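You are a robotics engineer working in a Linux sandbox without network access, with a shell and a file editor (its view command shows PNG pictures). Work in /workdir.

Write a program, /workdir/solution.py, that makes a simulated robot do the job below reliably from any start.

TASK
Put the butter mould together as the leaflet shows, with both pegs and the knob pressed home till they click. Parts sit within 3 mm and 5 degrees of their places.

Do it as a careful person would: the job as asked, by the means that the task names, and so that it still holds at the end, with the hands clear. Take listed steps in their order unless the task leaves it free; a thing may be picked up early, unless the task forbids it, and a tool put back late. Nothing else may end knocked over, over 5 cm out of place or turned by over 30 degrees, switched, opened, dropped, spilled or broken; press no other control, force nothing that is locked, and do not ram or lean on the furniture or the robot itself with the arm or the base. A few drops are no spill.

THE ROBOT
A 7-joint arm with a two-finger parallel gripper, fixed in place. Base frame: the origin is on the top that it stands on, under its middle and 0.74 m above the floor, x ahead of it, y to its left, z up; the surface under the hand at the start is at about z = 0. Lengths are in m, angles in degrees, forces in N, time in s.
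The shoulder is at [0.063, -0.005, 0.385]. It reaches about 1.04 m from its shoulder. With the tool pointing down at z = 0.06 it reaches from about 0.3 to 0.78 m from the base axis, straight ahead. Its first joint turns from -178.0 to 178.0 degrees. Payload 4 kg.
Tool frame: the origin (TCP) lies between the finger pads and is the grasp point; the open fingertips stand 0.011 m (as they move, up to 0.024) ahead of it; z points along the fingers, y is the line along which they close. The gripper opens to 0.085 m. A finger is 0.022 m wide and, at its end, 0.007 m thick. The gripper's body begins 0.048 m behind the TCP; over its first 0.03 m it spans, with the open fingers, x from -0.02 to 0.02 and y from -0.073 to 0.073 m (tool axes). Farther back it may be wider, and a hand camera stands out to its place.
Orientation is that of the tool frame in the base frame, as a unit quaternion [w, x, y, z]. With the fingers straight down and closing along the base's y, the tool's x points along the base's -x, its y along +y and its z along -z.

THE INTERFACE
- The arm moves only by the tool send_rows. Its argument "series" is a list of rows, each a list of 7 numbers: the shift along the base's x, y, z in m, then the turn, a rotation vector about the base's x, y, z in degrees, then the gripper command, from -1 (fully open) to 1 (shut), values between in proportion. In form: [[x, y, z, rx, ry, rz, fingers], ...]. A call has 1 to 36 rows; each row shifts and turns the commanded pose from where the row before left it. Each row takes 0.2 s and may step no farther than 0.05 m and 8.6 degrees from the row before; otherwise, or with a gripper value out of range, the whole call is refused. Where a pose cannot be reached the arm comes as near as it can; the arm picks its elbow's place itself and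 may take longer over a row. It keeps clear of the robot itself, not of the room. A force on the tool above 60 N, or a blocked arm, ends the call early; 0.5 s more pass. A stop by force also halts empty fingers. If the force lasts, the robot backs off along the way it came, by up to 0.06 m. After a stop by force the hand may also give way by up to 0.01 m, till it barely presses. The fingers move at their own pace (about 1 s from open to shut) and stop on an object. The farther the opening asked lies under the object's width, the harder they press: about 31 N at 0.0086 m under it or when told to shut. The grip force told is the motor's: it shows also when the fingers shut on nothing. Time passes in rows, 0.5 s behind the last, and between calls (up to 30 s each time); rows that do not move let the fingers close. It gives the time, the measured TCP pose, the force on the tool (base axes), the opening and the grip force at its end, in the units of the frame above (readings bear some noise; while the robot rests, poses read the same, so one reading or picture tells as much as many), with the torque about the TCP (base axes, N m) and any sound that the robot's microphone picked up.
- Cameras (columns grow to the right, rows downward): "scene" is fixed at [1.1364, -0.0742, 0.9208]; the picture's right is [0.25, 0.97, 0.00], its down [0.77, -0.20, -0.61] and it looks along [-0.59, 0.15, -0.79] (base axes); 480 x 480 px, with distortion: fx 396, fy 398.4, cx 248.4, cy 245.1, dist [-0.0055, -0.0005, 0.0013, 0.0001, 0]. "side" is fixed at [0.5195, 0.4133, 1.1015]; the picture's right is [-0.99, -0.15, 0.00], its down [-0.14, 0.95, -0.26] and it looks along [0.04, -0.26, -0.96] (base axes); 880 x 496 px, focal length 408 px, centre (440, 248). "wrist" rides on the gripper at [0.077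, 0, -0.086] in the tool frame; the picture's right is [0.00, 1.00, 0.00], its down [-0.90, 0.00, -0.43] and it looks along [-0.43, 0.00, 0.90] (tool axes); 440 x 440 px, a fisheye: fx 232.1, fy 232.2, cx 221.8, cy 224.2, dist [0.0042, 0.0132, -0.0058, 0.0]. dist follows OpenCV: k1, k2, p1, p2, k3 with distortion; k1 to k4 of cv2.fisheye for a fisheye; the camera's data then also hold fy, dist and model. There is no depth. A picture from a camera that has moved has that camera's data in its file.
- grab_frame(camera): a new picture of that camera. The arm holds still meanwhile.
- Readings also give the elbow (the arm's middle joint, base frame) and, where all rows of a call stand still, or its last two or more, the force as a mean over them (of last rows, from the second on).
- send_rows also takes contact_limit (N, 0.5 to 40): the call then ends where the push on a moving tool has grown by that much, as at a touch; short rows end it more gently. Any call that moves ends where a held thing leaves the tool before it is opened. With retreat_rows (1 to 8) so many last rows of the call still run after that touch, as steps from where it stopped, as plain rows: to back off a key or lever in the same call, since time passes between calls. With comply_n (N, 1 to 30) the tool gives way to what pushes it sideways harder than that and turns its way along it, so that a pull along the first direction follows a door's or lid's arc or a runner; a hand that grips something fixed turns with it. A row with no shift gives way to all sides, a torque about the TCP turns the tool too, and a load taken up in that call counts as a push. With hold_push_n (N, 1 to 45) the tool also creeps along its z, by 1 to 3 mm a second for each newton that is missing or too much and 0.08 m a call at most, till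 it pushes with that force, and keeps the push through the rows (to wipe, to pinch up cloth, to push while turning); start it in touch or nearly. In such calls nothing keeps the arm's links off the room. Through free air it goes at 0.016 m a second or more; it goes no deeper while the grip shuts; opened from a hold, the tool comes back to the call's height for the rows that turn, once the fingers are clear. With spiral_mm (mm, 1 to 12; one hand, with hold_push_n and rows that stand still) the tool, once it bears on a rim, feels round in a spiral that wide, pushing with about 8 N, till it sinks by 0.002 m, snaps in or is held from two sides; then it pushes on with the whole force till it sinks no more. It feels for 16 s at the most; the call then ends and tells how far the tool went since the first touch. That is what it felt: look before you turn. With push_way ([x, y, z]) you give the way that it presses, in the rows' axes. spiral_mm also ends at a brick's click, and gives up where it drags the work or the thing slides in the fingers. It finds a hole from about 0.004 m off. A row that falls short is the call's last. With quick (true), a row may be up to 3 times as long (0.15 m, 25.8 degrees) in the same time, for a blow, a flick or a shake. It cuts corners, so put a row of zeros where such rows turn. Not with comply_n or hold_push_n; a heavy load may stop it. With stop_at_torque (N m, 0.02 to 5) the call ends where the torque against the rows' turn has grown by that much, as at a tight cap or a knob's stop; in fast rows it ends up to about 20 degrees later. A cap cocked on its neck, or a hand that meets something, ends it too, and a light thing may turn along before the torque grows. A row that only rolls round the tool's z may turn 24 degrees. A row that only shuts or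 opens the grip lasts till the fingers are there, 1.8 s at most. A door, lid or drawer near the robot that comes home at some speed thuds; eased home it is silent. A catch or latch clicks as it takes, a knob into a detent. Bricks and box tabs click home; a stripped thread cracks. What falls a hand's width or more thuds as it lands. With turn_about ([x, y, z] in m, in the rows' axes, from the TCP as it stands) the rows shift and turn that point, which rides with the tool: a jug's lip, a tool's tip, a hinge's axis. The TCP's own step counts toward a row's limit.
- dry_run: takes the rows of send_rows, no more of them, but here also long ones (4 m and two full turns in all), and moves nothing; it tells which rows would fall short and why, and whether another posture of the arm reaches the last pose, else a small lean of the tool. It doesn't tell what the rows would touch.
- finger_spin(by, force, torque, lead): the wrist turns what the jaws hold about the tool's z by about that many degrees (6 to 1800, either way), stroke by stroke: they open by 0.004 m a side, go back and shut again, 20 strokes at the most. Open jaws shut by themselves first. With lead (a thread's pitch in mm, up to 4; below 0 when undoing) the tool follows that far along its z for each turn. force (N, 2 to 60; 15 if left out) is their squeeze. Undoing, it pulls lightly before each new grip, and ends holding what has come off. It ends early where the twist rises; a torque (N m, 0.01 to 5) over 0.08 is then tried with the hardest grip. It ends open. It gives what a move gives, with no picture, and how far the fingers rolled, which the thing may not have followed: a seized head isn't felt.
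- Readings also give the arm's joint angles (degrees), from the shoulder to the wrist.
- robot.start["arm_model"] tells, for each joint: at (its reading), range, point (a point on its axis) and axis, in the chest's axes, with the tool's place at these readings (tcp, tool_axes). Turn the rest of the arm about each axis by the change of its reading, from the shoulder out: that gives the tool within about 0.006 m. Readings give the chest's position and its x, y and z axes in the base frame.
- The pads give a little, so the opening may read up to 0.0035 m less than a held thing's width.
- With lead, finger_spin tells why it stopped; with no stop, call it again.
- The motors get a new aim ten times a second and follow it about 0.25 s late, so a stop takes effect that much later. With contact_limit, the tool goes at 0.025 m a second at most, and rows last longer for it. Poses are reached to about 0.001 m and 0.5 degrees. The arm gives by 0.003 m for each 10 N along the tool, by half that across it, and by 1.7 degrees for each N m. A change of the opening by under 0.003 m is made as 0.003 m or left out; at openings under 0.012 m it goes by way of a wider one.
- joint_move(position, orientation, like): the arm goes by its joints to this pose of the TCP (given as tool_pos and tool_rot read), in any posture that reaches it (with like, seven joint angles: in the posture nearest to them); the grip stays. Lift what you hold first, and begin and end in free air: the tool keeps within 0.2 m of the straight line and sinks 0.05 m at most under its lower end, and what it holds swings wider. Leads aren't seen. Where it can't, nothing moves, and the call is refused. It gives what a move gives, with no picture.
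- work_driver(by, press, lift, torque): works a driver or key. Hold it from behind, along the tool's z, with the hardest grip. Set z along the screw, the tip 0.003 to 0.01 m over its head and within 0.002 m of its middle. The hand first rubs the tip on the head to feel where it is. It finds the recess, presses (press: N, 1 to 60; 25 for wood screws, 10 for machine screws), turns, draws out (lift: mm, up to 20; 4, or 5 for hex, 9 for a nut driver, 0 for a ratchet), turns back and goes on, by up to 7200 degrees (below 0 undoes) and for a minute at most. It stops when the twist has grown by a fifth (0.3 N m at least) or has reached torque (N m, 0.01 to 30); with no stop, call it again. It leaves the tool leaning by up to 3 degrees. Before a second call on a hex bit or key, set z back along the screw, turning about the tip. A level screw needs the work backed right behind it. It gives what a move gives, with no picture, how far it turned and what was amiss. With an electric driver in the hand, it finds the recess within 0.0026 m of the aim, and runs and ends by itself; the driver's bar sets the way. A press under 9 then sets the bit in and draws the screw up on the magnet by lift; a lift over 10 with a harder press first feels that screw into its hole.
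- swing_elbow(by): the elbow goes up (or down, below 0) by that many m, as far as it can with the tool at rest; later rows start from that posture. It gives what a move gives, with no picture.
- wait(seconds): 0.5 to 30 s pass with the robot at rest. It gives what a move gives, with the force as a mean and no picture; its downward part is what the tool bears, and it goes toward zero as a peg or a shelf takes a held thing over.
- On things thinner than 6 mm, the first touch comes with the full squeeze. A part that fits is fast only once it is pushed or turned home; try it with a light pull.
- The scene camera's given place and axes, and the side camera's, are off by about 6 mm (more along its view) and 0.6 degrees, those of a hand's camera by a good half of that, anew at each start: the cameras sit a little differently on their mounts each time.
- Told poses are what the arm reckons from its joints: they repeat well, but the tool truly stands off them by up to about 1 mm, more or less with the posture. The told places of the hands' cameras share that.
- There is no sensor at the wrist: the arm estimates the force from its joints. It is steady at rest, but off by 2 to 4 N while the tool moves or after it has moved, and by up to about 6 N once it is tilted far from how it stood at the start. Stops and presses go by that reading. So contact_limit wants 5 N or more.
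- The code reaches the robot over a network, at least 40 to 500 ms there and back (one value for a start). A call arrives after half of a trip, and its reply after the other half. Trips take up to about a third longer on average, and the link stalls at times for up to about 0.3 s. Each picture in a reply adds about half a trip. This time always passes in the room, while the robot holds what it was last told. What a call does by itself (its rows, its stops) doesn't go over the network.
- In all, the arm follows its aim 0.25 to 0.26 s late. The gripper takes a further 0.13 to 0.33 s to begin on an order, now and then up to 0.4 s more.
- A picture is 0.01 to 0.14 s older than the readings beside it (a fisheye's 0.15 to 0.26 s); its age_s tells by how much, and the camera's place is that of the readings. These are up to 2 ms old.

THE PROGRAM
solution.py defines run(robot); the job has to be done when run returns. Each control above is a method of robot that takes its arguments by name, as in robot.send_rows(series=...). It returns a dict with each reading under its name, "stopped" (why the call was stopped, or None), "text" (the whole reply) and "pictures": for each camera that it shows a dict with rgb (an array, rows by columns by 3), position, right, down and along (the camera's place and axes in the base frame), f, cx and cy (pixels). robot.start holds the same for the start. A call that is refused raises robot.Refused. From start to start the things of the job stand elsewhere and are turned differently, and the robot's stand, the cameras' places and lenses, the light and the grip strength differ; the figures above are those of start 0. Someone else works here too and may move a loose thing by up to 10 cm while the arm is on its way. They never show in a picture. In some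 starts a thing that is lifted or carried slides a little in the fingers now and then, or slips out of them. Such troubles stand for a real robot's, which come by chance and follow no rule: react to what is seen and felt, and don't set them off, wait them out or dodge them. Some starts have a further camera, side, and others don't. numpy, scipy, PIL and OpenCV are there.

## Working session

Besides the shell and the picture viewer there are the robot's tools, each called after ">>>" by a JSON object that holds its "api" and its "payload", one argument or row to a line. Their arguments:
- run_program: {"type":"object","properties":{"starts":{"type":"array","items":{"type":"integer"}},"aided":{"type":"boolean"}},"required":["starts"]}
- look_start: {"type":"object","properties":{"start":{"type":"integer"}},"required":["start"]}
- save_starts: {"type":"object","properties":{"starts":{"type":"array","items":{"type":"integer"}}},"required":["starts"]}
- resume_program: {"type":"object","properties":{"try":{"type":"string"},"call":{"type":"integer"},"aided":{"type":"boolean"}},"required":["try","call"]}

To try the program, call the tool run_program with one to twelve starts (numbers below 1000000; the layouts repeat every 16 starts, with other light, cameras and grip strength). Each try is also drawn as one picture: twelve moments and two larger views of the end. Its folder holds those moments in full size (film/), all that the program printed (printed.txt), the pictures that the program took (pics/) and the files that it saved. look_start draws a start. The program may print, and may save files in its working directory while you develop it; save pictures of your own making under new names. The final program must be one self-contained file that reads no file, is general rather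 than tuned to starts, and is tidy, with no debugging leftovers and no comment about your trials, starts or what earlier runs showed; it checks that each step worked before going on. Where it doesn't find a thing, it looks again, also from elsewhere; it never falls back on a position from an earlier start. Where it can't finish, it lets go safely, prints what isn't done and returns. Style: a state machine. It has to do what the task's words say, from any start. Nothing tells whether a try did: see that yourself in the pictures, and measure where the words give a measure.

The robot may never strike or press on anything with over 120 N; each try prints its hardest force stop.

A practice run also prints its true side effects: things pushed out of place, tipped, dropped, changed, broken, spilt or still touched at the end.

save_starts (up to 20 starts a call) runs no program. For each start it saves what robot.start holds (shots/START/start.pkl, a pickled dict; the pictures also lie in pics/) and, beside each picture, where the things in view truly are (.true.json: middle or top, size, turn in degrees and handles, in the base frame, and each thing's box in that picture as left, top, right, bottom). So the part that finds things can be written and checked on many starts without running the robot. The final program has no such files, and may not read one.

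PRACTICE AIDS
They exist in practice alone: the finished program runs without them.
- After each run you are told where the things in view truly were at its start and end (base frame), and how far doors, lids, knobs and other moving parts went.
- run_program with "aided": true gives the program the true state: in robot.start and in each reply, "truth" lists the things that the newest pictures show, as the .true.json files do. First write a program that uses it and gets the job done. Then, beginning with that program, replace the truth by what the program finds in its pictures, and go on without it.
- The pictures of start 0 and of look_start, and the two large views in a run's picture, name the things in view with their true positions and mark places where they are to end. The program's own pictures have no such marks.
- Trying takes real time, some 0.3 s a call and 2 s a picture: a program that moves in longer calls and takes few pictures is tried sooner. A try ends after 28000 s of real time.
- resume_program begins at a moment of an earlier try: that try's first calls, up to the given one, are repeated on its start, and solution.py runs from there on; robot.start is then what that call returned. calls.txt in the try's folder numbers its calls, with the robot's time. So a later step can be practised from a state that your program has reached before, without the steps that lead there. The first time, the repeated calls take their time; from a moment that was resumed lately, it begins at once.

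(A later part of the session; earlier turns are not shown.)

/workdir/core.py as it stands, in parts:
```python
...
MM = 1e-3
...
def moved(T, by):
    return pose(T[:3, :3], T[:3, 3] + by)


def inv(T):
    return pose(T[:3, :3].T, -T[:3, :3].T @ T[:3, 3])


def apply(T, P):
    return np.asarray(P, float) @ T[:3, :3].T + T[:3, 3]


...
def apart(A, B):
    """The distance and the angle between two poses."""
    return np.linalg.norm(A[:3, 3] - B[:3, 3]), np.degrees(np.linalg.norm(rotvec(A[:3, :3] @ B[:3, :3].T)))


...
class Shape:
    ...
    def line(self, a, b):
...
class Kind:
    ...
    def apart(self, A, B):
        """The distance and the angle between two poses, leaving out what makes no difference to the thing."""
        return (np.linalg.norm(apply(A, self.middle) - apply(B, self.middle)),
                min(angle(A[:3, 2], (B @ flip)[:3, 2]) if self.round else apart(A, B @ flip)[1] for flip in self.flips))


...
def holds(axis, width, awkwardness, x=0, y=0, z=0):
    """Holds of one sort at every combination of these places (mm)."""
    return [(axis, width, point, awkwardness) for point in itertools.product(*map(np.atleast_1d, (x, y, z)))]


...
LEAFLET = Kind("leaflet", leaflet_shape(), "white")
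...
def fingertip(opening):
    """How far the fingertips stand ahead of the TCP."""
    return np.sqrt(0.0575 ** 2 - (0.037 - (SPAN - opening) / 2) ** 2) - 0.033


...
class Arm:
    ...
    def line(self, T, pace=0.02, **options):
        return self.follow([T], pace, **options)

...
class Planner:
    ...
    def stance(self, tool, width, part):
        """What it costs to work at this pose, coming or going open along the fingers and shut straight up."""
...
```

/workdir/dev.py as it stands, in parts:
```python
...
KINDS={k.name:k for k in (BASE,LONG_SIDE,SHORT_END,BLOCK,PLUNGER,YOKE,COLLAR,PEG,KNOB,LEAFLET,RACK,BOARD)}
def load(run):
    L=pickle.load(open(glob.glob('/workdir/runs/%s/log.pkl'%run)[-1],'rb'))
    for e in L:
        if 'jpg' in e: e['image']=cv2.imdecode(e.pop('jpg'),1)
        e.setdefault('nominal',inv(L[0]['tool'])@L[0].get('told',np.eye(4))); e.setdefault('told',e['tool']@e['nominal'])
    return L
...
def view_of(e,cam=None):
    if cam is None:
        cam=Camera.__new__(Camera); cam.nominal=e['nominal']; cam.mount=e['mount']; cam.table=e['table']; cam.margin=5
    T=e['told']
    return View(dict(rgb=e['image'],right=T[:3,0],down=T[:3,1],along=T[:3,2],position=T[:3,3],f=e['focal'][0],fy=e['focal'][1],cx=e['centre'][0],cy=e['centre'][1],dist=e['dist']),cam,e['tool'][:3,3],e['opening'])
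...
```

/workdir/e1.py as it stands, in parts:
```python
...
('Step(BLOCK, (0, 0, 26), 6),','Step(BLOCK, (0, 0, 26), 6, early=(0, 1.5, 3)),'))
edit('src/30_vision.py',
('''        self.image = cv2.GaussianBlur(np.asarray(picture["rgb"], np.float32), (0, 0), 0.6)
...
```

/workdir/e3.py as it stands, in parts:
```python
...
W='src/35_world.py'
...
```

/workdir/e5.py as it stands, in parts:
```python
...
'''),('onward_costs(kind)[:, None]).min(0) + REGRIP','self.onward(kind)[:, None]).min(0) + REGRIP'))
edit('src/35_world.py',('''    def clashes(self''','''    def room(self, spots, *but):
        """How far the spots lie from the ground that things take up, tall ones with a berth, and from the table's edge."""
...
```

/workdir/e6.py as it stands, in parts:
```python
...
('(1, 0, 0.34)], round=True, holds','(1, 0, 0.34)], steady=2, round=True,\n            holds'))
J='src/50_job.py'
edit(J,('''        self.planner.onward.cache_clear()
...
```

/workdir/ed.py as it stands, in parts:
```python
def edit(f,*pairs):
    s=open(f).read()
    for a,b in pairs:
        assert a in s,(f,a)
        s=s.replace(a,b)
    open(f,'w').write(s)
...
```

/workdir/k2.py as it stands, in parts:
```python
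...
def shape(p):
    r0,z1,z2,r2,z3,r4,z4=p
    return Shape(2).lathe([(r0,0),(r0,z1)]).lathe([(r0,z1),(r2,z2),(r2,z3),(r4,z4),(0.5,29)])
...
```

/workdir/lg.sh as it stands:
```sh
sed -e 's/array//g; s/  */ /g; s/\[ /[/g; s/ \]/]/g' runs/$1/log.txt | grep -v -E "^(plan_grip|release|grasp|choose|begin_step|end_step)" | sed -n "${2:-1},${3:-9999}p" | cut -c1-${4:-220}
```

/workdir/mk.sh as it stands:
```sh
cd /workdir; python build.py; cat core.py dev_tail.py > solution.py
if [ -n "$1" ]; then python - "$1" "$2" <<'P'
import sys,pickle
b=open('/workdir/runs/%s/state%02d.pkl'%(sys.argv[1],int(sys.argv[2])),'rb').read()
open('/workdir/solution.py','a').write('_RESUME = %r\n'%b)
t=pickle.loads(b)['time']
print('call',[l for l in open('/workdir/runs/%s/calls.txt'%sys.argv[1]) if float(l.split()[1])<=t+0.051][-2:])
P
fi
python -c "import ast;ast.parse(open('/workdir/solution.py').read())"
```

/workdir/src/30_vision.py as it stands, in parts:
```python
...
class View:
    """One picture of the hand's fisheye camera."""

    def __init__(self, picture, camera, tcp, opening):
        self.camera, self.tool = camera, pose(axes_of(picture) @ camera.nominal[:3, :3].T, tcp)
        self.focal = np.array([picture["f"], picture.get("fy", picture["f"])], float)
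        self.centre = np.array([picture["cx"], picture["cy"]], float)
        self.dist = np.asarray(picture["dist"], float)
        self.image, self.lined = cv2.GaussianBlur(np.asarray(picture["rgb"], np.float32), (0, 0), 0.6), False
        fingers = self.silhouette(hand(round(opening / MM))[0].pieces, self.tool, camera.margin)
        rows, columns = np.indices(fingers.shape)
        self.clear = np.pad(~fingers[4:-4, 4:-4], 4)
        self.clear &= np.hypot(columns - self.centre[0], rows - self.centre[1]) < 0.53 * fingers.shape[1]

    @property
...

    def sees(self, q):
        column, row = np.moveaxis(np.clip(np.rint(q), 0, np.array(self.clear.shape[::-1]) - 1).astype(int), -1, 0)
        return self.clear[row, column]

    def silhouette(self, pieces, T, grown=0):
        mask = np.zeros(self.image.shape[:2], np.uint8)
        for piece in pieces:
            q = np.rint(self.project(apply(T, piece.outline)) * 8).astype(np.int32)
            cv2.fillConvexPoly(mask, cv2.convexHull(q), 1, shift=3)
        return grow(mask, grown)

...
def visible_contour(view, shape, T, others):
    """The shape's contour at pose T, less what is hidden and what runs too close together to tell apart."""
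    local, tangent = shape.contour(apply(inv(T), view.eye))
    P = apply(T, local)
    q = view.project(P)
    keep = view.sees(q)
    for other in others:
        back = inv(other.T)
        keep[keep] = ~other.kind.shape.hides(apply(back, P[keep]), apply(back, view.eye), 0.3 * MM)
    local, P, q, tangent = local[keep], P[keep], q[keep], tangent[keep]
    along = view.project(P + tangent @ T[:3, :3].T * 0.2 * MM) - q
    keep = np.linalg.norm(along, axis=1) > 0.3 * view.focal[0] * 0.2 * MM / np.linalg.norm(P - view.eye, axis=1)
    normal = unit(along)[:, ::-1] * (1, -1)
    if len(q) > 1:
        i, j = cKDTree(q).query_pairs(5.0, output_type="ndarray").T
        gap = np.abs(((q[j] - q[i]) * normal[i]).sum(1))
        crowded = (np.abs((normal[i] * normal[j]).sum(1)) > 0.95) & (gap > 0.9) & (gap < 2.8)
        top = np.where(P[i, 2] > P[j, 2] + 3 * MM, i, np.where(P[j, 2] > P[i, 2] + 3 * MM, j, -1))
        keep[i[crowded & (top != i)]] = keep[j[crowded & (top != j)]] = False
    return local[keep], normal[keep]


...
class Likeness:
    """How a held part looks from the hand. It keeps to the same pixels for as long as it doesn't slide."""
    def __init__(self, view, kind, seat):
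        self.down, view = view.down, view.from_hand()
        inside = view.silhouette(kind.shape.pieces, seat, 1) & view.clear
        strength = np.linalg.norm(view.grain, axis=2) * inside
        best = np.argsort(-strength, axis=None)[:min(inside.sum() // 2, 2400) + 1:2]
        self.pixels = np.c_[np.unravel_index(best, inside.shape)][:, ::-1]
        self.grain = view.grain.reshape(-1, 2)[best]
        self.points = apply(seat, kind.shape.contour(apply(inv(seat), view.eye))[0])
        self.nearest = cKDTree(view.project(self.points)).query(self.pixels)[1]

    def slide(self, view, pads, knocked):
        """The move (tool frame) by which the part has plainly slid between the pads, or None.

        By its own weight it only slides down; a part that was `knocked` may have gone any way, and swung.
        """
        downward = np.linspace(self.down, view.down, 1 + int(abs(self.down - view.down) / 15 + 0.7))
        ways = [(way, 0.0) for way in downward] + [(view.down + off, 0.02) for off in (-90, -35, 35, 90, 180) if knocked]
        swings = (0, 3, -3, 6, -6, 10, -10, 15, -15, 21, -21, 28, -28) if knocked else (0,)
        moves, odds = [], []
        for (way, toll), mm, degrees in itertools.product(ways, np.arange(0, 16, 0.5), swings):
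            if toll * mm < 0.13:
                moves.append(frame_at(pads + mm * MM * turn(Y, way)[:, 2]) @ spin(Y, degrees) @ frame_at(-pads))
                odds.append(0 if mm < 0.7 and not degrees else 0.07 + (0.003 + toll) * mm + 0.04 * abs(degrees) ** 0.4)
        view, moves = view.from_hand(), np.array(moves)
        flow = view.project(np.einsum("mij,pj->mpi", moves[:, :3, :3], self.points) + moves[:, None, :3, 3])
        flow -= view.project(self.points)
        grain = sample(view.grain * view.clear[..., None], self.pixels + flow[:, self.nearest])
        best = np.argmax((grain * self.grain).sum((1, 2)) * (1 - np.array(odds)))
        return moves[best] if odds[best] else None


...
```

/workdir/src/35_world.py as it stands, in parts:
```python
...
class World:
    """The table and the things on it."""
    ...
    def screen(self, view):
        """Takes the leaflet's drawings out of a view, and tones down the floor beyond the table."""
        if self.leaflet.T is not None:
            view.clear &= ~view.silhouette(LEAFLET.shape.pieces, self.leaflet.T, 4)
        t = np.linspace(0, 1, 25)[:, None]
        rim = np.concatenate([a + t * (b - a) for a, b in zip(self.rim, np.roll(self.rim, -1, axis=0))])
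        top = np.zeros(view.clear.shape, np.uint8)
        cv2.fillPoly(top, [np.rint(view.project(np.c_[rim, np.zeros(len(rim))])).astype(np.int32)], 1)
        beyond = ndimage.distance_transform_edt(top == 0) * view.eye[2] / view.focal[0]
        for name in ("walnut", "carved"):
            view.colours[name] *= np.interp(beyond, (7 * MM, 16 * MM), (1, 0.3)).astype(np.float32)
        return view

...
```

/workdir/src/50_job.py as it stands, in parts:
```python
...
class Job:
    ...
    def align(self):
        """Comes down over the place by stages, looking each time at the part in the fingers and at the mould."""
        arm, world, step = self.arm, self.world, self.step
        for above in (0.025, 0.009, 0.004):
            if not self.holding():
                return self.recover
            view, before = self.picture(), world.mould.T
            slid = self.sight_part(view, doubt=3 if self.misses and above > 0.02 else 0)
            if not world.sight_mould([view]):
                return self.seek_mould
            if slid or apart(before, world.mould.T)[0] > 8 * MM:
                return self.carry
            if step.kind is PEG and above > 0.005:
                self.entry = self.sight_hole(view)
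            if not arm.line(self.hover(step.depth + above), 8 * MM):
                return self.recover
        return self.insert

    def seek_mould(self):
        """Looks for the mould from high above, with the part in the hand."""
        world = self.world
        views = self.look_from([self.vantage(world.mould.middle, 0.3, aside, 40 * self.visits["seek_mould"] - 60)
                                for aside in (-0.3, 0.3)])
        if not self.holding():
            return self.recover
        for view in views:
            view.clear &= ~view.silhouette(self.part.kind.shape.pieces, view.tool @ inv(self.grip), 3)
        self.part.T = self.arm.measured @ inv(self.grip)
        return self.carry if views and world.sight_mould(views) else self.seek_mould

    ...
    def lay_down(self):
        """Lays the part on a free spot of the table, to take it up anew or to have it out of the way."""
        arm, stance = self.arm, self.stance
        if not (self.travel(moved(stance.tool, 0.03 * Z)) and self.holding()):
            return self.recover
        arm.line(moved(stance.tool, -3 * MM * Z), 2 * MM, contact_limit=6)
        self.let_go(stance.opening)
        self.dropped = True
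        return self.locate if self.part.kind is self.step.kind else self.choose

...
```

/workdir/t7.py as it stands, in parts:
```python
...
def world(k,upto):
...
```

View /workdir/v/ov.jpg

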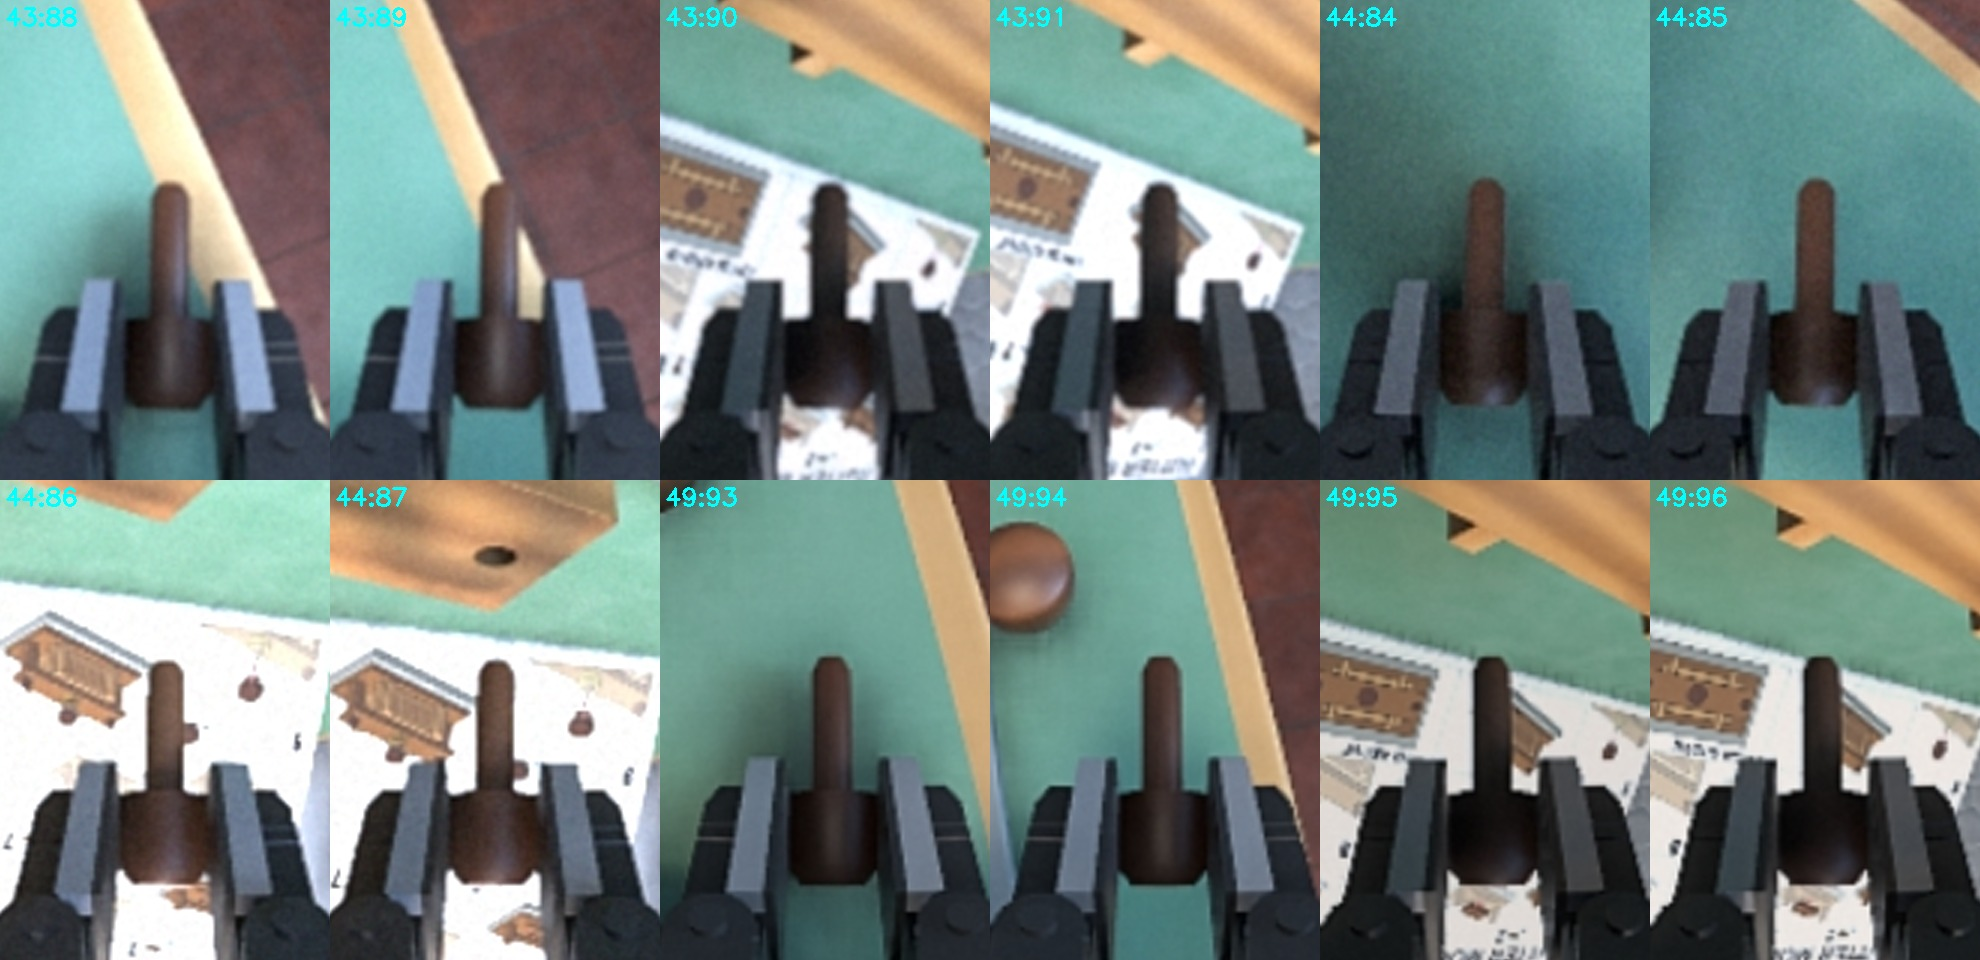

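```bash
cd /workdir && python - <<'P'
from ed import *
edit('src/30_vision.py',
('''    """One picture of the hand's fisheye camera."""
''','''    """One picture of the hand's fisheye camera. `free` pixels look past the hand; `clear` ones show no drawings either."""
'''),
('''        self.clear = np.pad(~fingers[4:-4, 4:-4], 4)
        self.clear &= np.hypot(columns - self.centre[0], rows - self.centre[1]) < 0.53 * fingers.shape[1]
''','''        self.free = self.clear = np.pad(~fingers[4:-4, 4:-4], 4)
        self.free &= np.hypot(columns - self.centre[0], rows - self.centre[1]) < 0.53 * fingers.shape[1]
'''),
('''    def sees(self, q):
        column, row = np.moveaxis(np.clip(np.rint(q), 0, np.array(self.clear.shape[::-1]) - 1).astype(int), -1, 0)
        return self.clear[row, column]
''','''    def pixel(self, q):
        return tuple(np.moveaxis(np.clip(np.rint(q[..., ::-1]), 0, np.array(self.free.shape) - 1).astype(int), -1, 0))

    def sees(self, q):
        return self.clear[self.pixel(q)]
'''),
("    keep = view.sees(q)\n","    keep = view.free[view.pixel(q)]\n"),
("seat, 1) & view.clear","seat, 1) & view.free"),
("view.grain * view.clear[..., None]","view.grain * view.free[..., None]"))
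edit('src/35_world.py',("view.clear &= ~view.silhouette(LEAFLET","view.clear = view.clear & ~view.silhouette(LEAFLET"))
edit('src/50_job.py',
("""            view.clear &= ~view.silhouette(self.part.kind.shape.pieces, view.tool @ inv(self.grip), 3)
""","""            view.free &= ~view.silhouette(self.part.kind.shape.pieces, view.tool @ inv(self.grip), 3)
            view.clear &= view.free
"""),
("""            if slid or apart(before, world.mould.T)[0] > 8 * MM:
                return self.carry
""","""            if slid or apart(before, world.mould.T)[0] > 8 * MM:
                return self.carry if self.visits["align"] % 4 else self.put_aside
"""),
("arm.line(moved(stance.tool, -3 * MM * Z), 2 * MM, contact_limit=6)","arm.line(moved(stance.tool, -0.02 * Z), 2 * MM, contact_limit=6)"))
P
sh mk.sh; python h0.py | cut -c1-140
cat > h3.py <<'P'
"""replays the slide tracker as the program runs it"""
from r2 import *
H=pickle.load(open('v/holds.pkl','rb')); n=0; worst=collections.defaultdict(list)
def vw(e):
    e=dict(e); e['image']=cv2.imdecode(e['jpg'],1); W=World(); W.rim=e['rim']; W.leaflet.T=([T for a,T in e['things'] if a=='leaflet']+[None])[0]; return W.screen(view_of(e))
for h in H:
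    S=h['shots']; k=KINDS[h['part']]
    if len(S)<2 or S[0]['true'] is None: continue
    seat=s0=inv(S[0]['plan_grip']); lk=Likeness(vw(S[0]),k,seat); c0=apply(inv(S[0]['tool']),S[0]['true']['centre'])
    for e in S[1:5]:
        if e['true'] is None: continue
        v=vw(e); mv=lk.slide(v,(fingertip(e['width'])-8*MM)*Z,False); n+=1
        if mv is not None: seat=mv@seat; lk=Likeness(v,k,seat)
        d=(apply(inv(e['tool']),e['true']['centre'])-c0)*1e3; est=(seat-s0)[:3,3]*1e3
        if mv is not None or np.linalg.norm((d-est)[::2])>1.8: print(h['run'][2:],e['n'],k.name,'SLID' if mv is not None else '','true',d[::2].round(1),'est',est[::2].round(1))
print(n)
P
python h3.py
```

```text
241 1108
7_start33 26 long side lift d [-1.  -0.3 10.8] way -5 down 0->0 tilt 1 /0
7_start47 22 carved block align d [ 0.2 -0.6  5.7] way 2 down 0->0 tilt 0 /0
8_start35 188 short end align d [ 0.  -0.3 -3.4] way 180 down -1->-0 tilt 5 /1
8_start36 205 yoke align d [ 1.  -0.5 -2.1] way 154 down -3->-4 tilt 18 /176
1_start41 26 carved block align d [0.5 0.7 7.2] way 4 down -0->1 tilt 1 /1
1_start41 37 long side align d [ 0.1 -0.2  2.4] way 1 down -0->-0 tilt 0 /0
1_start41 63 short end align d [ 1.4 -0.1  4.4] way 18 down 22->22 tilt 0 /0
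1_start41 123 peg align d [-0.1  0.   2.6] way -2 down -41->60 tilt 2 /0
2_start44 45 short end align d [1.1 1.7 0.2] way 80 down -0->0 tilt 0 /0
2_start44 74 yoke align d [-1.9 -0.3 -0.5] way -104 down 0->0 tilt 0 /180
2_start45 27 long side align d [ 0.4 -0.7  6.6] way 4 down -0->-0 tilt 0 /0
2_start45 45 short end lift d [-0.5 -0.3 17. ] way -2 down -0->-0 tilt 0 /0
2_start48 72 yoke align d [0.7 0.5 9.5] way 4 down 0->0 tilt 0 /180
2_start50 18 carved block align d [ 1.8  1.  -0.4] way 103 down -0->0 tilt 0 /0
2_start51 70 plunger lift d [-0.8 -1.3  1.2] way -32 down -0->-0 tilt 0 /0
2_start51 71 plunger align d [-0.1  1.8 -1.2] way -176 down -0->-0 tilt 0 /0
2_start51 80 yoke align d [-0.4  0.3  3.2] way -6 down -0->0 tilt 0 /180
7_start33 26 long side SLID true [-1.  10.8] est [ 0. 10.]
7_start47 22 carved block SLID true [-0.3  5.4] est [-0.   4.5]
8_start36 201 yoke SLID true [ 0.3 -0.8] est [-0.8  3.4]
1_start41 26 carved block SLID true [0.3 7. ] est [-0.   7.5]
1_start41 37 long side  true [0.6 1.7] est [0. 0.]
1_start41 38 long side  true [-0.   1.9] est [0. 0.]
1_start41 63 short end SLID true [1.1 4.6] est [1.9 4.6]
1_start41 123 peg SLID true [0.7 2.9] est [-0.9  3.9]
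2_start44 86 peg  true [0.5 2. ] est [0. 0.]
2_start44 87 peg  true [0.5 2. ] est [0. 0.]
2_start45 27 long side SLID true [-0.6  6.8] est [-0.  6.]
2_start45 45 short end SLID true [-0.5 17. ] est [-0.  15.5]
2_start48 72 yoke SLID true [0.2 9.2] est [0. 9.]
2_start50 19 carved block  true [1.9 0.3] est [0. 0.]
2_start51 80 yoke SLID true [-0.3  2.9] est [-0.   2.5]
724
```

```bash
cd /workdir && sed -i 's/np.arange(0, 16, 0.5), swings/np.arange(0, 22, 0.5), swings/' src/30_vision.py && sh mk.sh && python h3.py | tail -8; for s in 45 48 50 51; do sh lg.sh 022_start$s 1 9999 150 | grep -B4 -A3 "^inspect peg" | head -12; done; sh lg.sh 022_start50 1 9999 150 | grep -A6 "^locate peg" | tail -22
```

```text
2_start44 86 peg  true [0.5 2. ] est [0. 0.]
2_start44 87 peg  true [0.5 2. ] est [0. 0.]
2_start45 27 long side SLID true [-0.6  6.8] est [-0.  6.]
2_start45 45 short end SLID true [-0.5 17. ] est [-0.  16.5]
2_start48 72 yoke SLID true [0.2 9.2] est [0. 9.]
2_start50 19 carved block  true [1.9 0.3] est [0. 0.]
2_start51 80 yoke SLID true [-0.3  2.9] est [-0.   2.5]
724
 lowered [0.18 -0.47] to 19.8: 19.7
 lowered [0. 0.] to 14.0: 15.5
 at [-0.4 -0.4 15.6 -0.1 0.3 0.2]
check peg t697.5 pic 94
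inspect peg t697.5 pic 95
 recog 1.22 spot [449. 160. 80.] 6 views (([449., 159., 112.]), 'on mould', ([95., 0., 112.]), 'up', ([-0.01, 0.02, 1.])) TRUE-est [0. 0.3 -0.6] tilt 
 cpu 13.5
assess peg t721.1 pic 101
 lowered [-0.14 0.07] to 19.8: 20.2
 lowered [0. 0.] to 14.0: 14.6
 at [-0. 0.2 14.6 -0. -0.1 -0.1]
check peg t740.3 pic 100
inspect peg t740.3 pic 101
 recog 1.25 spot [449. 89. 80.] 6 views (([449., 89., 110.]), 'on mould', ([96., 0., 111.]), 'up', ([-0.02, -0.01, 1.])) TRUE-est [-0.5 -0.3 -0.4] til
 cpu 10.6
assess peg t763.9 pic 107
 send 9 {'contact_limit': 8} t757 z133.7 off [-0.1 0.2 4.4] F [-2.3 0.7 1.8] w18.1 STOP row 9: touch 
 lowered [0. 0.] to 8.0: 12.4
 at [0.1 0.1 12.5 0.2 -0.3 -0.1]
check peg t763.1 pic 108
inspect peg t763.1 pic 109
 recog 1.18 spot [479. 200. 80.] 6 views (([479., 199., 117.]), 'on mould', ([95., 0., 117.]), 'up', ([-0.05, -0. , 1.])) TRUE-est [0.1 0.3 -0.6] tilt
 cpu 11.0
assess peg t783.9 pic 115
 board butter board [1.43 -4.49 -0.17]
 plan 33.5 direct False w45 open 55 tilt 15 tcp [-17. -8. 22.]
 cpu 22.7
approach peg t523.6 pic 78
--
locate peg t582.9 pic 81
 track peg 1.66 [500. -170. 9.] by [1. -0. -1.] TRUE-est [-1.4 1.2 -0.1] tilt 90/89.9 yaw -150.0/-60.3
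assess peg t588.7 pic 83
 plan 13.1 direct True w18 open 28 tilt 37 tcp [-20. 0. 42.]
approach peg t588.7 pic 83
 send 1 {} t607 z27.9 off [-0.3 0.2 -0.4] F [2.7 -0.1 3.] w18.0 
lift peg t607.4 pic 84
--
locate peg t665.9 pic 90
 track peg 1.28 [548. 330. 10.] by [115. -20. -1.] TRUE-est [-1.1 -0. -0.8] tilt 90/90.7 yaw -9.0/81.5
locate peg t676.8 pic 92
 track peg 1.32 [548. 330. 10.] by [0. -0. -0.] TRUE-est [-1.3 0.3 -0.6] tilt 90/90.6 yaw -9.0/80.9
assess peg t685.2 pic 94
 plan 16.0 direct True w18 open 28 tilt 31 tcp [21. 0. 39.]
approach peg t685.2 pic 94
 send 1 {} t705 z29.9 off [-0.3 -0.2 -0.5] F [2.1 0.3 2.4] w18.0 
lift peg t705.4 pic 95
```

>>> {"api": "run_program", "payload": {
  "starts": [52,53,54,55,56,57,58,59,60,63],
  "aided": true
}}

```text
start 52: the program ran to its end; ended at 1097 s after 483 calls; force stops 0; side effects: none; picture: runs/023_start52/film.png
truly, at the start (base frame, m): butter mould base middle [0.468, 0.122, 0.045], turned -134.0 degrees; long side middle [0.651, -0.141, 0.04], turned 132.0 degrees; short end middle [0.731, -0.069, 0.037], turned 132.0 degrees; long side middle [0.691, -0.105, 0.04], turned 132.0 degrees; short end middle [0.771, -0.033, 0.037], turned 132.0 degrees; carved block middle [0.385, 0.255, 0.018], turned 130.0 degrees; plunger middle [0.264, 0.33, 0.052], turned 135.0 degrees; yoke middle [0.245, 0.224, 0.022], turned 135.0 degrees; stop collar middle [0.402, 0.397, 0.006], turned 128.0 degrees; yoke peg middle [0.474, 0.317, 0.009], turned 143.0 degrees; yoke peg middle [0.396, 0.318, 0.031], turned 135.0 degrees; plunger knob middle [0.206, 0.444, 0.015], turned 48.0 degrees; butter board middle [0.308, 0.286, 0.013], turned 135.0 degrees
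truly, at the end (base frame, m): butter mould base middle [0.468, 0.122, 0.045], turned -134.0 degrees; long side middle [0.491, 0.1, 0.058], turned -134.0 degrees; short end middle [0.429, 0.082, 0.061], turned 136.0 degrees; long side middle [0.445, 0.144, 0.058], turned -135.0 degrees; short end middle [0.507, 0.162, 0.061], turned 136.0 degrees; carved block middle [0.468, 0.122, 0.036], turned 46.0 degrees; plunger middle [0.468, 0.122, 0.09], turned 45.0 degrees; yoke middle [0.468, 0.122, 0.096], turned 45.0 degrees; stop collar middle [0.468, 0.123, 0.108], turned 122.0 degrees; yoke peg middle [0.535, 0.19, 0.097], turned -63.0 degrees; yoke peg middle [0.4, 0.053, 0.097], turned 137.0 degrees; plunger knob middle [0.468, 0.122, 0.137], turned 19.0 degrees; butter board middle [0.308, 0.286, 0.013], turned 135.0 degrees; slotted board middle [0.711, -0.087, 0.009], turned 132.0 degrees
The butter mould is put together.
| | | | | | | | inspect | lay_down locate | inspect | | t1097

start 53: the program did not end by itself; ended at 29 s after 21 calls; force stops 0; side effects: none; picture: runs/023_start53/film.png
truly, at the start (base frame, m): butter mould base middle [0.553, 0.064, 0.045], turned 135.0 degrees; long side middle [0.713, -0.16, 0.04], turned 135.0 degrees; short end middle [0.789, -0.083, 0.037], turned 135.0 degrees; long side middle [0.751, -0.121, 0.04], turned 135.0 degrees; short end middle [0.827, -0.045, 0.037], turned 135.0 degrees; carved block middle [0.422, 0.243, 0.018], turned 135.0 degrees; plunger middle [0.334, 0.33, 0.052], turned 135.0 degrees; yoke middle [0.316, 0.224, 0.022], turned 135.0 degrees; stop collar middle [0.524, 0.345, 0.006], turned 180.0 degrees; yoke peg middle [0.502, 0.283, 0.031], turned 135.0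 degrees; yoke peg middle [0.452, 0.416, 0.009], turned -95.0 degrees; plunger knob middle [0.3, 0.445, 0.015], turned 110.0 degrees; butter board middle [0.378, 0.286, 0.013], turned 135.0 degrees
truly, at the end (base frame, m): butter mould base middle [0.553, 0.064, 0.045], turned 135.0 degrees; long side middle [0.713, -0.16, 0.04], turned 135.0 degrees; short end middle [0.789, -0.083, 0.037], turned 135.0 degrees; long side middle [0.751, -0.121, 0.04], turned 135.0 degrees; short end middle [0.827, -0.045, 0.037], turned 135.0 degrees; carved block middle [0.422, 0.243, 0.018], turned 135.0 degrees; plunger middle [0.334, 0.33, 0.052], turned 135.0 degrees; yoke middle [0.316, 0.224, 0.022], turned 135.0 degrees; stop collar middle [0.524, 0.345, 0.006], turned 180.0 degrees; yoke peg middle [0.502, 0.283, 0.031], turned 135.0 degrees; yoke peg middle [0.452, 0.416, 0.009], turned -95.0 degrees; plunger knob middle [0.3, 0.445, 0.015], turned 110.0 degrees; butter board middle [0.378, 0.286, 0.013], turned 135.0 degrees

start 54: the program ran to its end; ended at 1335 s after 635 calls; force stops 0; side effects: none; picture: runs/023_start54/film.png
truly, at the start (base frame, m): butter mould base middle [0.536, 0.064, 0.045], turned 138.0 degrees; long side middle [0.7, -0.196, 0.04], turned 136.0 degrees; short end middle [0.776, -0.119, 0.037], turned 136.0 degrees; long side middle [0.738, -0.158, 0.04], turned 136.0 degrees; short end middle [0.813, -0.08, 0.037], turned 136.0 degrees; carved block middle [0.387, 0.207, 0.018], turned 135.0 degrees; plunger middle [0.299, 0.295, 0.052], turned 135.0 degrees; yoke middle [0.251, 0.238, 0.022], turned 138.0 degrees; stop collar middle [0.406, 0.378, 0.01], turned -23.0 degrees; yoke peg middle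 [0.404, 0.279, 0.017], turned 44.0 degrees; yoke peg middle [0.428, 0.319, 0.017], turned 96.0 degrees; plunger knob middle [0.215, 0.378, 0.015], turned -173.0 degrees; butter board middle [0.343, 0.251, 0.013], turned 135.0 degrees
truly, at the end (base frame, m): butter mould base middle [0.536, 0.064, 0.045], turned 138.0 degrees; long side middle [0.557, 0.088, 0.058], turned 138.0 degrees; short end middle [0.577, 0.027, 0.061], turned -132.0 degrees; long side middle [0.514, 0.04, 0.058], turned 138.0 degrees; short end middle [0.493, 0.102, 0.061], turned -132.0 degrees; carved block middle [0.536, 0.064, 0.036], turned 138.0 degrees; plunger middle [0.536, 0.065, 0.09], turned 138.0 degrees; yoke middle [0.536, 0.064, 0.096], turned 138.0 degrees; stop collar middle [0.536, 0.065, 0.108], turned -25.0 degrees; yoke peg middle [0.607, 0.0, 0.097], turned 96.0 degrees; yoke peg middle [0.464, 0.128, 0.097], turned 67.0 degrees; plunger knob middle [0.536, 0.065, 0.137], turned -176.0 degrees; butter board middle [0.343, 0.251, 0.013], turned 135.0 degrees; slotted board middle [0.757, -0.138, 0.009], turned 136.0 degrees
The butter mould is put together.
| | | | | recover inspect lay_down locate lay_down locate align | | | lay_down locate | lay_down locate | inspect search locate | locate locate | t1334

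start 55: the program ran to its end; ended at 1239 s after 587 calls; force stops 0; side effects: none; picture: runs/023_start55/film.png
truly, at the start (base frame, m): butter mould base middle [0.478, 0.156, 0.045], turned 134.0 degrees; long side middle [0.66, -0.092, 0.04], turned 123.0 degrees; short end middle [0.751, -0.034, 0.037], turned 123.0 degrees; long side middle [0.706, -0.063, 0.04], turned 123.0 degrees; short end middle [0.796, -0.004, 0.037], turned 123.0 degrees; carved block middle [0.332, 0.347, 0.018], turned -124.0 degrees; plunger middle [0.261, 0.566, 0.044], turned -159.0 degrees; yoke middle [0.245, 0.295, 0.022], turned 135.0 degrees; stop collar middle [0.26, 0.38, 0.014], turned -97.0 degrees; yoke peg middle [0.415, 0.442, 0.009], turned -38.0 degrees; yoke peg middle [0.421, 0.404, 0.017], turned 137.0 degrees; plunger knob middle [0.221, 0.431, 0.023], turned -173.0 degrees; butter board middle [0.308, 0.357, 0.013], turned 135.0 degrees
truly, at the end (base frame, m): butter mould base middle [0.478, 0.156, 0.045], turned 134.0 degrees; long side middle [0.502, 0.178, 0.058], turned 133.0 degrees; short end middle [0.517, 0.116, 0.061], turned 43.0 degrees; long side middle [0.455, 0.134, 0.058], turned 133.0 degrees; short end middle [0.44, 0.197, 0.061], turned -137.0 degrees; carved block middle [0.479, 0.156, 0.036], turned -46.0 degrees; plunger middle [0.479, 0.156, 0.09], turned 133.0 degrees; yoke middle [0.479, 0.156, 0.096], turned 134.0 degrees; stop collar middle [0.479, 0.156, 0.108], turned -96.0 degrees; yoke peg middle [0.412, 0.226, 0.097], turned 124.0 degrees; yoke peg middle [0.545, 0.087, 0.097], turned -144.0 degrees; plunger knob middle [0.479, 0.156, 0.137], turned -173.0 degrees; butter board middle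 [0.308, 0.357, 0.013], turned 135.0 degrees; slotted board middle [0.728, -0.048, 0.009], turned 123.0 degrees
The butter mould is put together.
| recover inspect | | | | | | | lay_down locate recover inspect inspect | lay_down locate recover inspect | | | t1238

start 56: the program ran to its end; ended at 950 s after 481 calls; force stops 0; side effects: none; picture: runs/023_start56/film.png
truly, at the start (base frame, m): butter mould base middle [0.532, 0.04, 0.045], turned 133.0 degrees; long side middle [0.694, -0.206, 0.04], turned 131.0 degrees; short end middle [0.776, -0.135, 0.037], turned 131.0 degrees; long side middle [0.735, -0.17, 0.04], turned 131.0 degrees; short end middle [0.817, -0.099, 0.037], turned 131.0 degrees; carved block middle [0.415, 0.199, 0.018], turned 130.0 degrees; plunger middle [0.299, 0.295, 0.052], turned 135.0 degrees; yoke middle [0.281, 0.189, 0.022], turned 135.0 degrees; stop collar middle [0.423, 0.365, 0.006], turned 66.0 degrees; yoke peg middle [0.453, 0.315, 0.011], turned 13.0 degrees; yoke peg middle [0.588, 0.294, 0.009], turned 180.0 degrees; plunger knob middle [0.34, 0.415, 0.023], turned 124.0 degrees; butter board middle [0.343, 0.251, 0.013], turned 135.0 degrees
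truly, at the end (base frame, m): butter mould base middle [0.532, 0.04, 0.045], turned 133.0 degrees; long side middle [0.555, 0.063, 0.058], turned 133.0 degrees; short end middle [0.57, 0.0, 0.061], turned -137.0 degrees; long side middle [0.509, 0.019, 0.058], turned 133.0 degrees; short end middle [0.494, 0.082, 0.061], turned 43.0 degrees; carved block middle [0.532, 0.041, 0.036], turned 133.0 degrees; plunger middle [0.533, 0.041, 0.09], turned 133.0 degrees; yoke middle [0.532, 0.041, 0.096], turned 133.0 degrees; stop collar middle [0.533, 0.041, 0.108], turned 61.0 degrees; yoke peg middle [0.597, -0.03, 0.097], turned -67.0 degrees; yoke peg middle [0.467, 0.111, 0.097], turned 149.0 degrees; plunger knob middle [0.533, 0.041, 0.137], turned 135.0 degrees; butter board middle [0.343, 0.251, 0.013], turned 135.0 degrees; slotted board middle [0.755, -0.153, 0.009], turned 131.0 degrees
The butter mould is put together.
| | | | | | | align | lay_down locate | | | align insert | t950

start 57: the program ran to its end; ended at 1001 s after 455 calls; force stops 0; side effects: none; picture: runs/023_start57/film.png
truly, at the start (base frame, m): butter mould base middle [0.516, -0.05, 0.045], turned 135.0 degrees; long side middle [0.702, -0.269, 0.04], turned 128.0 degrees; short end middle [0.787, -0.202, 0.037], turned 128.0 degrees; long side middle [0.745, -0.235, 0.04], turned 128.0 degrees; short end middle [0.829, -0.169, 0.037], turned 128.0 degrees; carved block middle [0.38, 0.16, 0.018], turned 175.0 degrees; plunger middle [0.263, 0.358, 0.044], turned 139.0 degrees; yoke middle [0.281, 0.118, 0.022], turned 135.0 degrees; stop collar middle [0.455, 0.242, 0.013], turned 146.0 degrees; yoke peg middle [0.509, 0.183, 0.012], turned 14.0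 degrees; yoke peg middle [0.409, 0.342, 0.009], turned -93.0 degrees; plunger knob middle [0.386, 0.369, 0.015], turned -150.0 degrees; leaflet middle [0.445, -0.445, 0.133], turned 142.0 degrees; slotted board middle [0.766, -0.219, 0.009], turned 128.0 degrees
truly, at the end (base frame, m): butter mould base middle [0.516, -0.05, 0.045], turned 135.0 degrees; long side middle [0.539, -0.027, 0.058], turned 135.0 degrees; short end middle [0.556, -0.089, 0.061], turned 45.0 degrees; long side middle [0.494, -0.072, 0.058], turned 135.0 degrees; short end middle [0.477, -0.01, 0.061], turned 45.0 degrees; carved block middle [0.516, -0.05, 0.036], turned 135.0 degrees; plunger middle [0.517, -0.05, 0.09], turned 135.0 degrees; yoke middle [0.517, -0.05, 0.096], turned 135.0 degrees; stop collar middle [0.517, -0.05, 0.108], turned 165.0 degrees; yoke peg middle [0.448, 0.018, 0.097], turned 91.0 degrees; yoke peg middle [0.584, -0.117, 0.097], turned -168.0 degrees; plunger knob middle [0.517, -0.05, 0.137], turned -143.0 degrees; butter board middle [0.343, 0.18, 0.013], turned 135.0 degrees; slotted board middle [0.766, -0.219, 0.009], turned 128.0 degrees
The butter mould is put together.
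| | | | | | | | lay_down locate | | | | t1001

start 58: the program ran to its end; ended at 1074 s after 498 calls; force stops 0; side effects: none; picture: runs/023_start58/film.png
truly, at the start (base frame, m): butter mould base middle [0.522, 0.037, 0.045], turned 129.0 degrees; long side middle [0.691, -0.18, 0.04], turned 128.0 degrees; short end middle [0.777, -0.114, 0.037], turned 128.0 degrees; long side middle [0.734, -0.147, 0.04], turned 128.0 degrees; short end middle [0.819, -0.08, 0.037], turned 128.0 degrees; carved block middle [0.387, 0.207, 0.018], turned 135.0 degrees; plunger middle [0.255, 0.409, 0.044], turned 26.0 degrees; yoke middle [0.281, 0.189, 0.022], turned 135.0 degrees; stop collar middle [0.388, 0.356, 0.014], turned 47.0 degrees; yoke peg middle [0.575, 0.311, 0.009], turned 21.0 degrees; yoke peg middle [0.402, 0.288, 0.017], turned 57.0 degrees; plunger knob middle [0.305, 0.301, 0.023], turned -28.0 degrees; leaflet middle [0.408, -0.383, 0.133], turned 130.0 degrees; slotted board middle [0.755, -0.13, 0.009], turned 128.0 degrees
truly, at the end (base frame, m): butter mould base middle [0.522, 0.037, 0.045], turned 129.0 degrees; long side middle [0.547, 0.058, 0.058], turned 129.0 degrees; short end middle [0.558, -0.006, 0.061], turned -141.0 degrees; long side middle [0.498, 0.018, 0.058], turned 129.0 degrees; short end middle [0.487, 0.082, 0.061], turned 39.0 degrees; carved block middle [0.523, 0.037, 0.036], turned 129.0 degrees; plunger middle [0.523, 0.038, 0.09], turned -51.0 degrees; yoke middle [0.523, 0.038, 0.096], turned 129.0 degrees; stop collar middle [0.523, 0.038, 0.108], turned 55.0 degrees; yoke peg middle [0.462, 0.112, 0.097], turned -80.0 degrees; yoke peg middle [0.583, -0.037, 0.097], turned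 98.0 degrees; plunger knob middle [0.523, 0.038, 0.137], turned -65.0 degrees; butter board middle [0.343, 0.251, 0.013], turned 135.0 degrees; slotted board middle [0.755, -0.13, 0.009], turned 128.0 degrees
The butter mould is put together.
| | | | | | | | lay_down locate | inspect inspect | inspect | | t1074

start 59: the program ran to its end; ended at 900 s after 441 calls; force stops 0; side effects: none; picture: runs/023_start59/film.png
truly, at the start (base frame, m): butter mould base middle [0.482, 0.149, 0.045], turned 140.0 degrees; long side middle [0.676, -0.094, 0.04], turned 140.0 degrees; short end middle [0.745, -0.012, 0.037], turned 140.0 degrees; long side middle [0.71, -0.053, 0.04], turned 140.0 degrees; short end middle [0.78, 0.03, 0.037], turned 140.0 degrees; carved block middle [0.349, 0.319, 0.018], turned 134.0 degrees; plunger middle [0.182, 0.483, 0.044], turned -134.0 degrees; yoke middle [0.243, 0.303, 0.022], turned 134.0 degrees; stop collar middle [0.348, 0.405, 0.014], turned 32.0 degrees; yoke peg middle [0.429, 0.358, 0.031], turned 134.0 degrees; yoke peg middle [0.51, 0.421, 0.009], turned 22.0 degrees; plunger knob middle [0.333, 0.468, 0.023], turned -125.0 degrees; leaflet middle [0.389, -0.256, 0.133], turned 139.0 degrees; slotted board middle [0.728, -0.032, 0.009], turned 140.0 degrees
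truly, at the end (base frame, m): butter mould base middle [0.482, 0.149, 0.045], turned 140.0 degrees; long side middle [0.503, 0.173, 0.058], turned 140.0 degrees; short end middle [0.525, 0.113, 0.061], turned -131.0 degrees; long side middle [0.461, 0.124, 0.058], turned 139.0 degrees; short end middle [0.44, 0.185, 0.061], turned -130.0 degrees; carved block middle [0.482, 0.149, 0.036], turned 140.0 degrees; plunger middle [0.483, 0.149, 0.09], turned 140.0 degrees; yoke middle [0.482, 0.149, 0.096], turned 140.0 degrees; stop collar middle [0.482, 0.149, 0.108], turned 7.0 degrees; yoke peg middle [0.555, 0.087, 0.097], turned 138.0 degrees; yoke peg middle [0.409, 0.211, 0.097], turned 16.0 degrees; plunger knob middle [0.483, 0.149, 0.137], turned -118.0 degrees; butter board middle [0.306, 0.364, 0.013], turned 134.0 degrees; slotted board middle [0.728, -0.032, 0.009], turned 140.0 degrees
The butter mould is put together.
| | | | | | | | | | | | t900

start 60: the program ran to its end; ended at 1123 s after 476 calls; force stops 0; side effects: none; picture: runs/023_start60/film.png
truly, at the start (base frame, m): butter mould base middle [0.481, 0.127, 0.045], turned 135.0 degrees; long side middle [0.65, -0.09, 0.04], turned 128.0 degrees; short end middle [0.735, -0.023, 0.037], turned 128.0 degrees; long side middle [0.693, -0.057, 0.04], turned 128.0 degrees; short end middle [0.778, 0.01, 0.037], turned 128.0 degrees; carved block middle [0.378, 0.306, 0.018], turned 165.0 degrees; plunger middle [0.252, 0.562, 0.044], turned -158.0 degrees; yoke middle [0.245, 0.295, 0.022], turned 135.0 degrees; stop collar middle [0.374, 0.489, 0.006], turned 41.0 degrees; yoke peg middle [0.447, 0.394, 0.017], turned 18.0 degrees; yoke peg middle [0.406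, 0.435, 0.011], turned -32.0 degrees; plunger knob middle [0.093, 0.393, 0.015], turned -80.0 degrees; butter board middle [0.308, 0.357, 0.013], turned 135.0 degrees
truly, at the end (base frame, m): butter mould base middle [0.481, 0.127, 0.045], turned 135.0 degrees; long side middle [0.504, 0.15, 0.058], turned 135.0 degrees; short end middle [0.521, 0.088, 0.061], turned 45.0 degrees; long side middle [0.459, 0.105, 0.058], turned 135.0 degrees; short end middle [0.442, 0.167, 0.061], turned -135.0 degrees; carved block middle [0.481, 0.127, 0.036], turned 135.0 degrees; plunger middle [0.482, 0.128, 0.09], turned 135.0 degrees; yoke middle [0.482, 0.128, 0.096], turned 135.0 degrees; stop collar middle [0.482, 0.128, 0.108], turned 45.0 degrees; yoke peg middle [0.549, 0.059, 0.097], turned 65.0 degrees; yoke peg middle [0.413, 0.195, 0.097], turned 171.0 degrees; plunger knob middle [0.482, 0.128, 0.137], turned -109.0 degrees; butter board middle [0.308, 0.357, 0.013], turned 135.0 degrees; slotted board middle [0.714, -0.04, 0.009], turned 128.0 degrees
The butter mould is put together.
| | | | | | | | lay_down locate | lay_down locate | | | t1122

start 63: the program did not end by itself; ended at 27 s after 20 calls; force stops 0; side effects: none; picture: runs/023_start63/film.png
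truly, at the start (base frame, m): butter mould base middle [0.42, 0.132, 0.045], turned -134.0 degrees; long side middle [0.599, -0.165, 0.04], turned 140.0 degrees; short end middle [0.668, -0.082, 0.037], turned 140.0 degrees; long side middle [0.634, -0.124, 0.04], turned 140.0 degrees; short end middle [0.703, -0.041, 0.037], turned 140.0 degrees; carved block middle [0.287, 0.238, 0.018], turned 133.0 degrees; plunger middle [0.156, 0.468, 0.044], turned 29.0 degrees; yoke middle [0.18, 0.223, 0.022], turned 133.0 degrees; stop collar middle [0.336, 0.356, 0.014], turned 41.0 degrees; yoke peg middle [0.218, 0.291, 0.017], turned 132.0 degrees; yoke peg middle [0.258, 0.332, 0.017], turned 20.0 degrees; plunger knob middle [0.239, 0.479, 0.018], turned 41.0 degrees; butter board middle [0.244, 0.283, 0.013], turned 133.0 degrees
truly, at the end (base frame, m): butter mould base middle [0.42, 0.132, 0.045], turned -134.0 degrees; long side middle [0.599, -0.165, 0.04], turned 140.0 degrees; short end middle [0.668, -0.082, 0.037], turned 140.0 degrees; long side middle [0.634, -0.124, 0.04], turned 140.0 degrees; short end middle [0.703, -0.041, 0.037], turned 140.0 degrees; carved block middle [0.287, 0.238, 0.018], turned 133.0 degrees; plunger middle [0.156, 0.468, 0.044], turned 29.0 degrees; yoke middle [0.18, 0.223, 0.022], turned 133.0 degrees; stop collar middle [0.336, 0.356, 0.014], turned 41.0 degrees; yoke peg middle [0.218, 0.291, 0.017], turned 132.0 degrees; yoke peg middle [0.258, 0.332, 0.017], turned 20.0 degrees; plunger knob middle [0.239, 0.479, 0.018], turned 41.0 degrees; butter board middle [0.244, 0.283, 0.013], turned 133.0 degrees
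```

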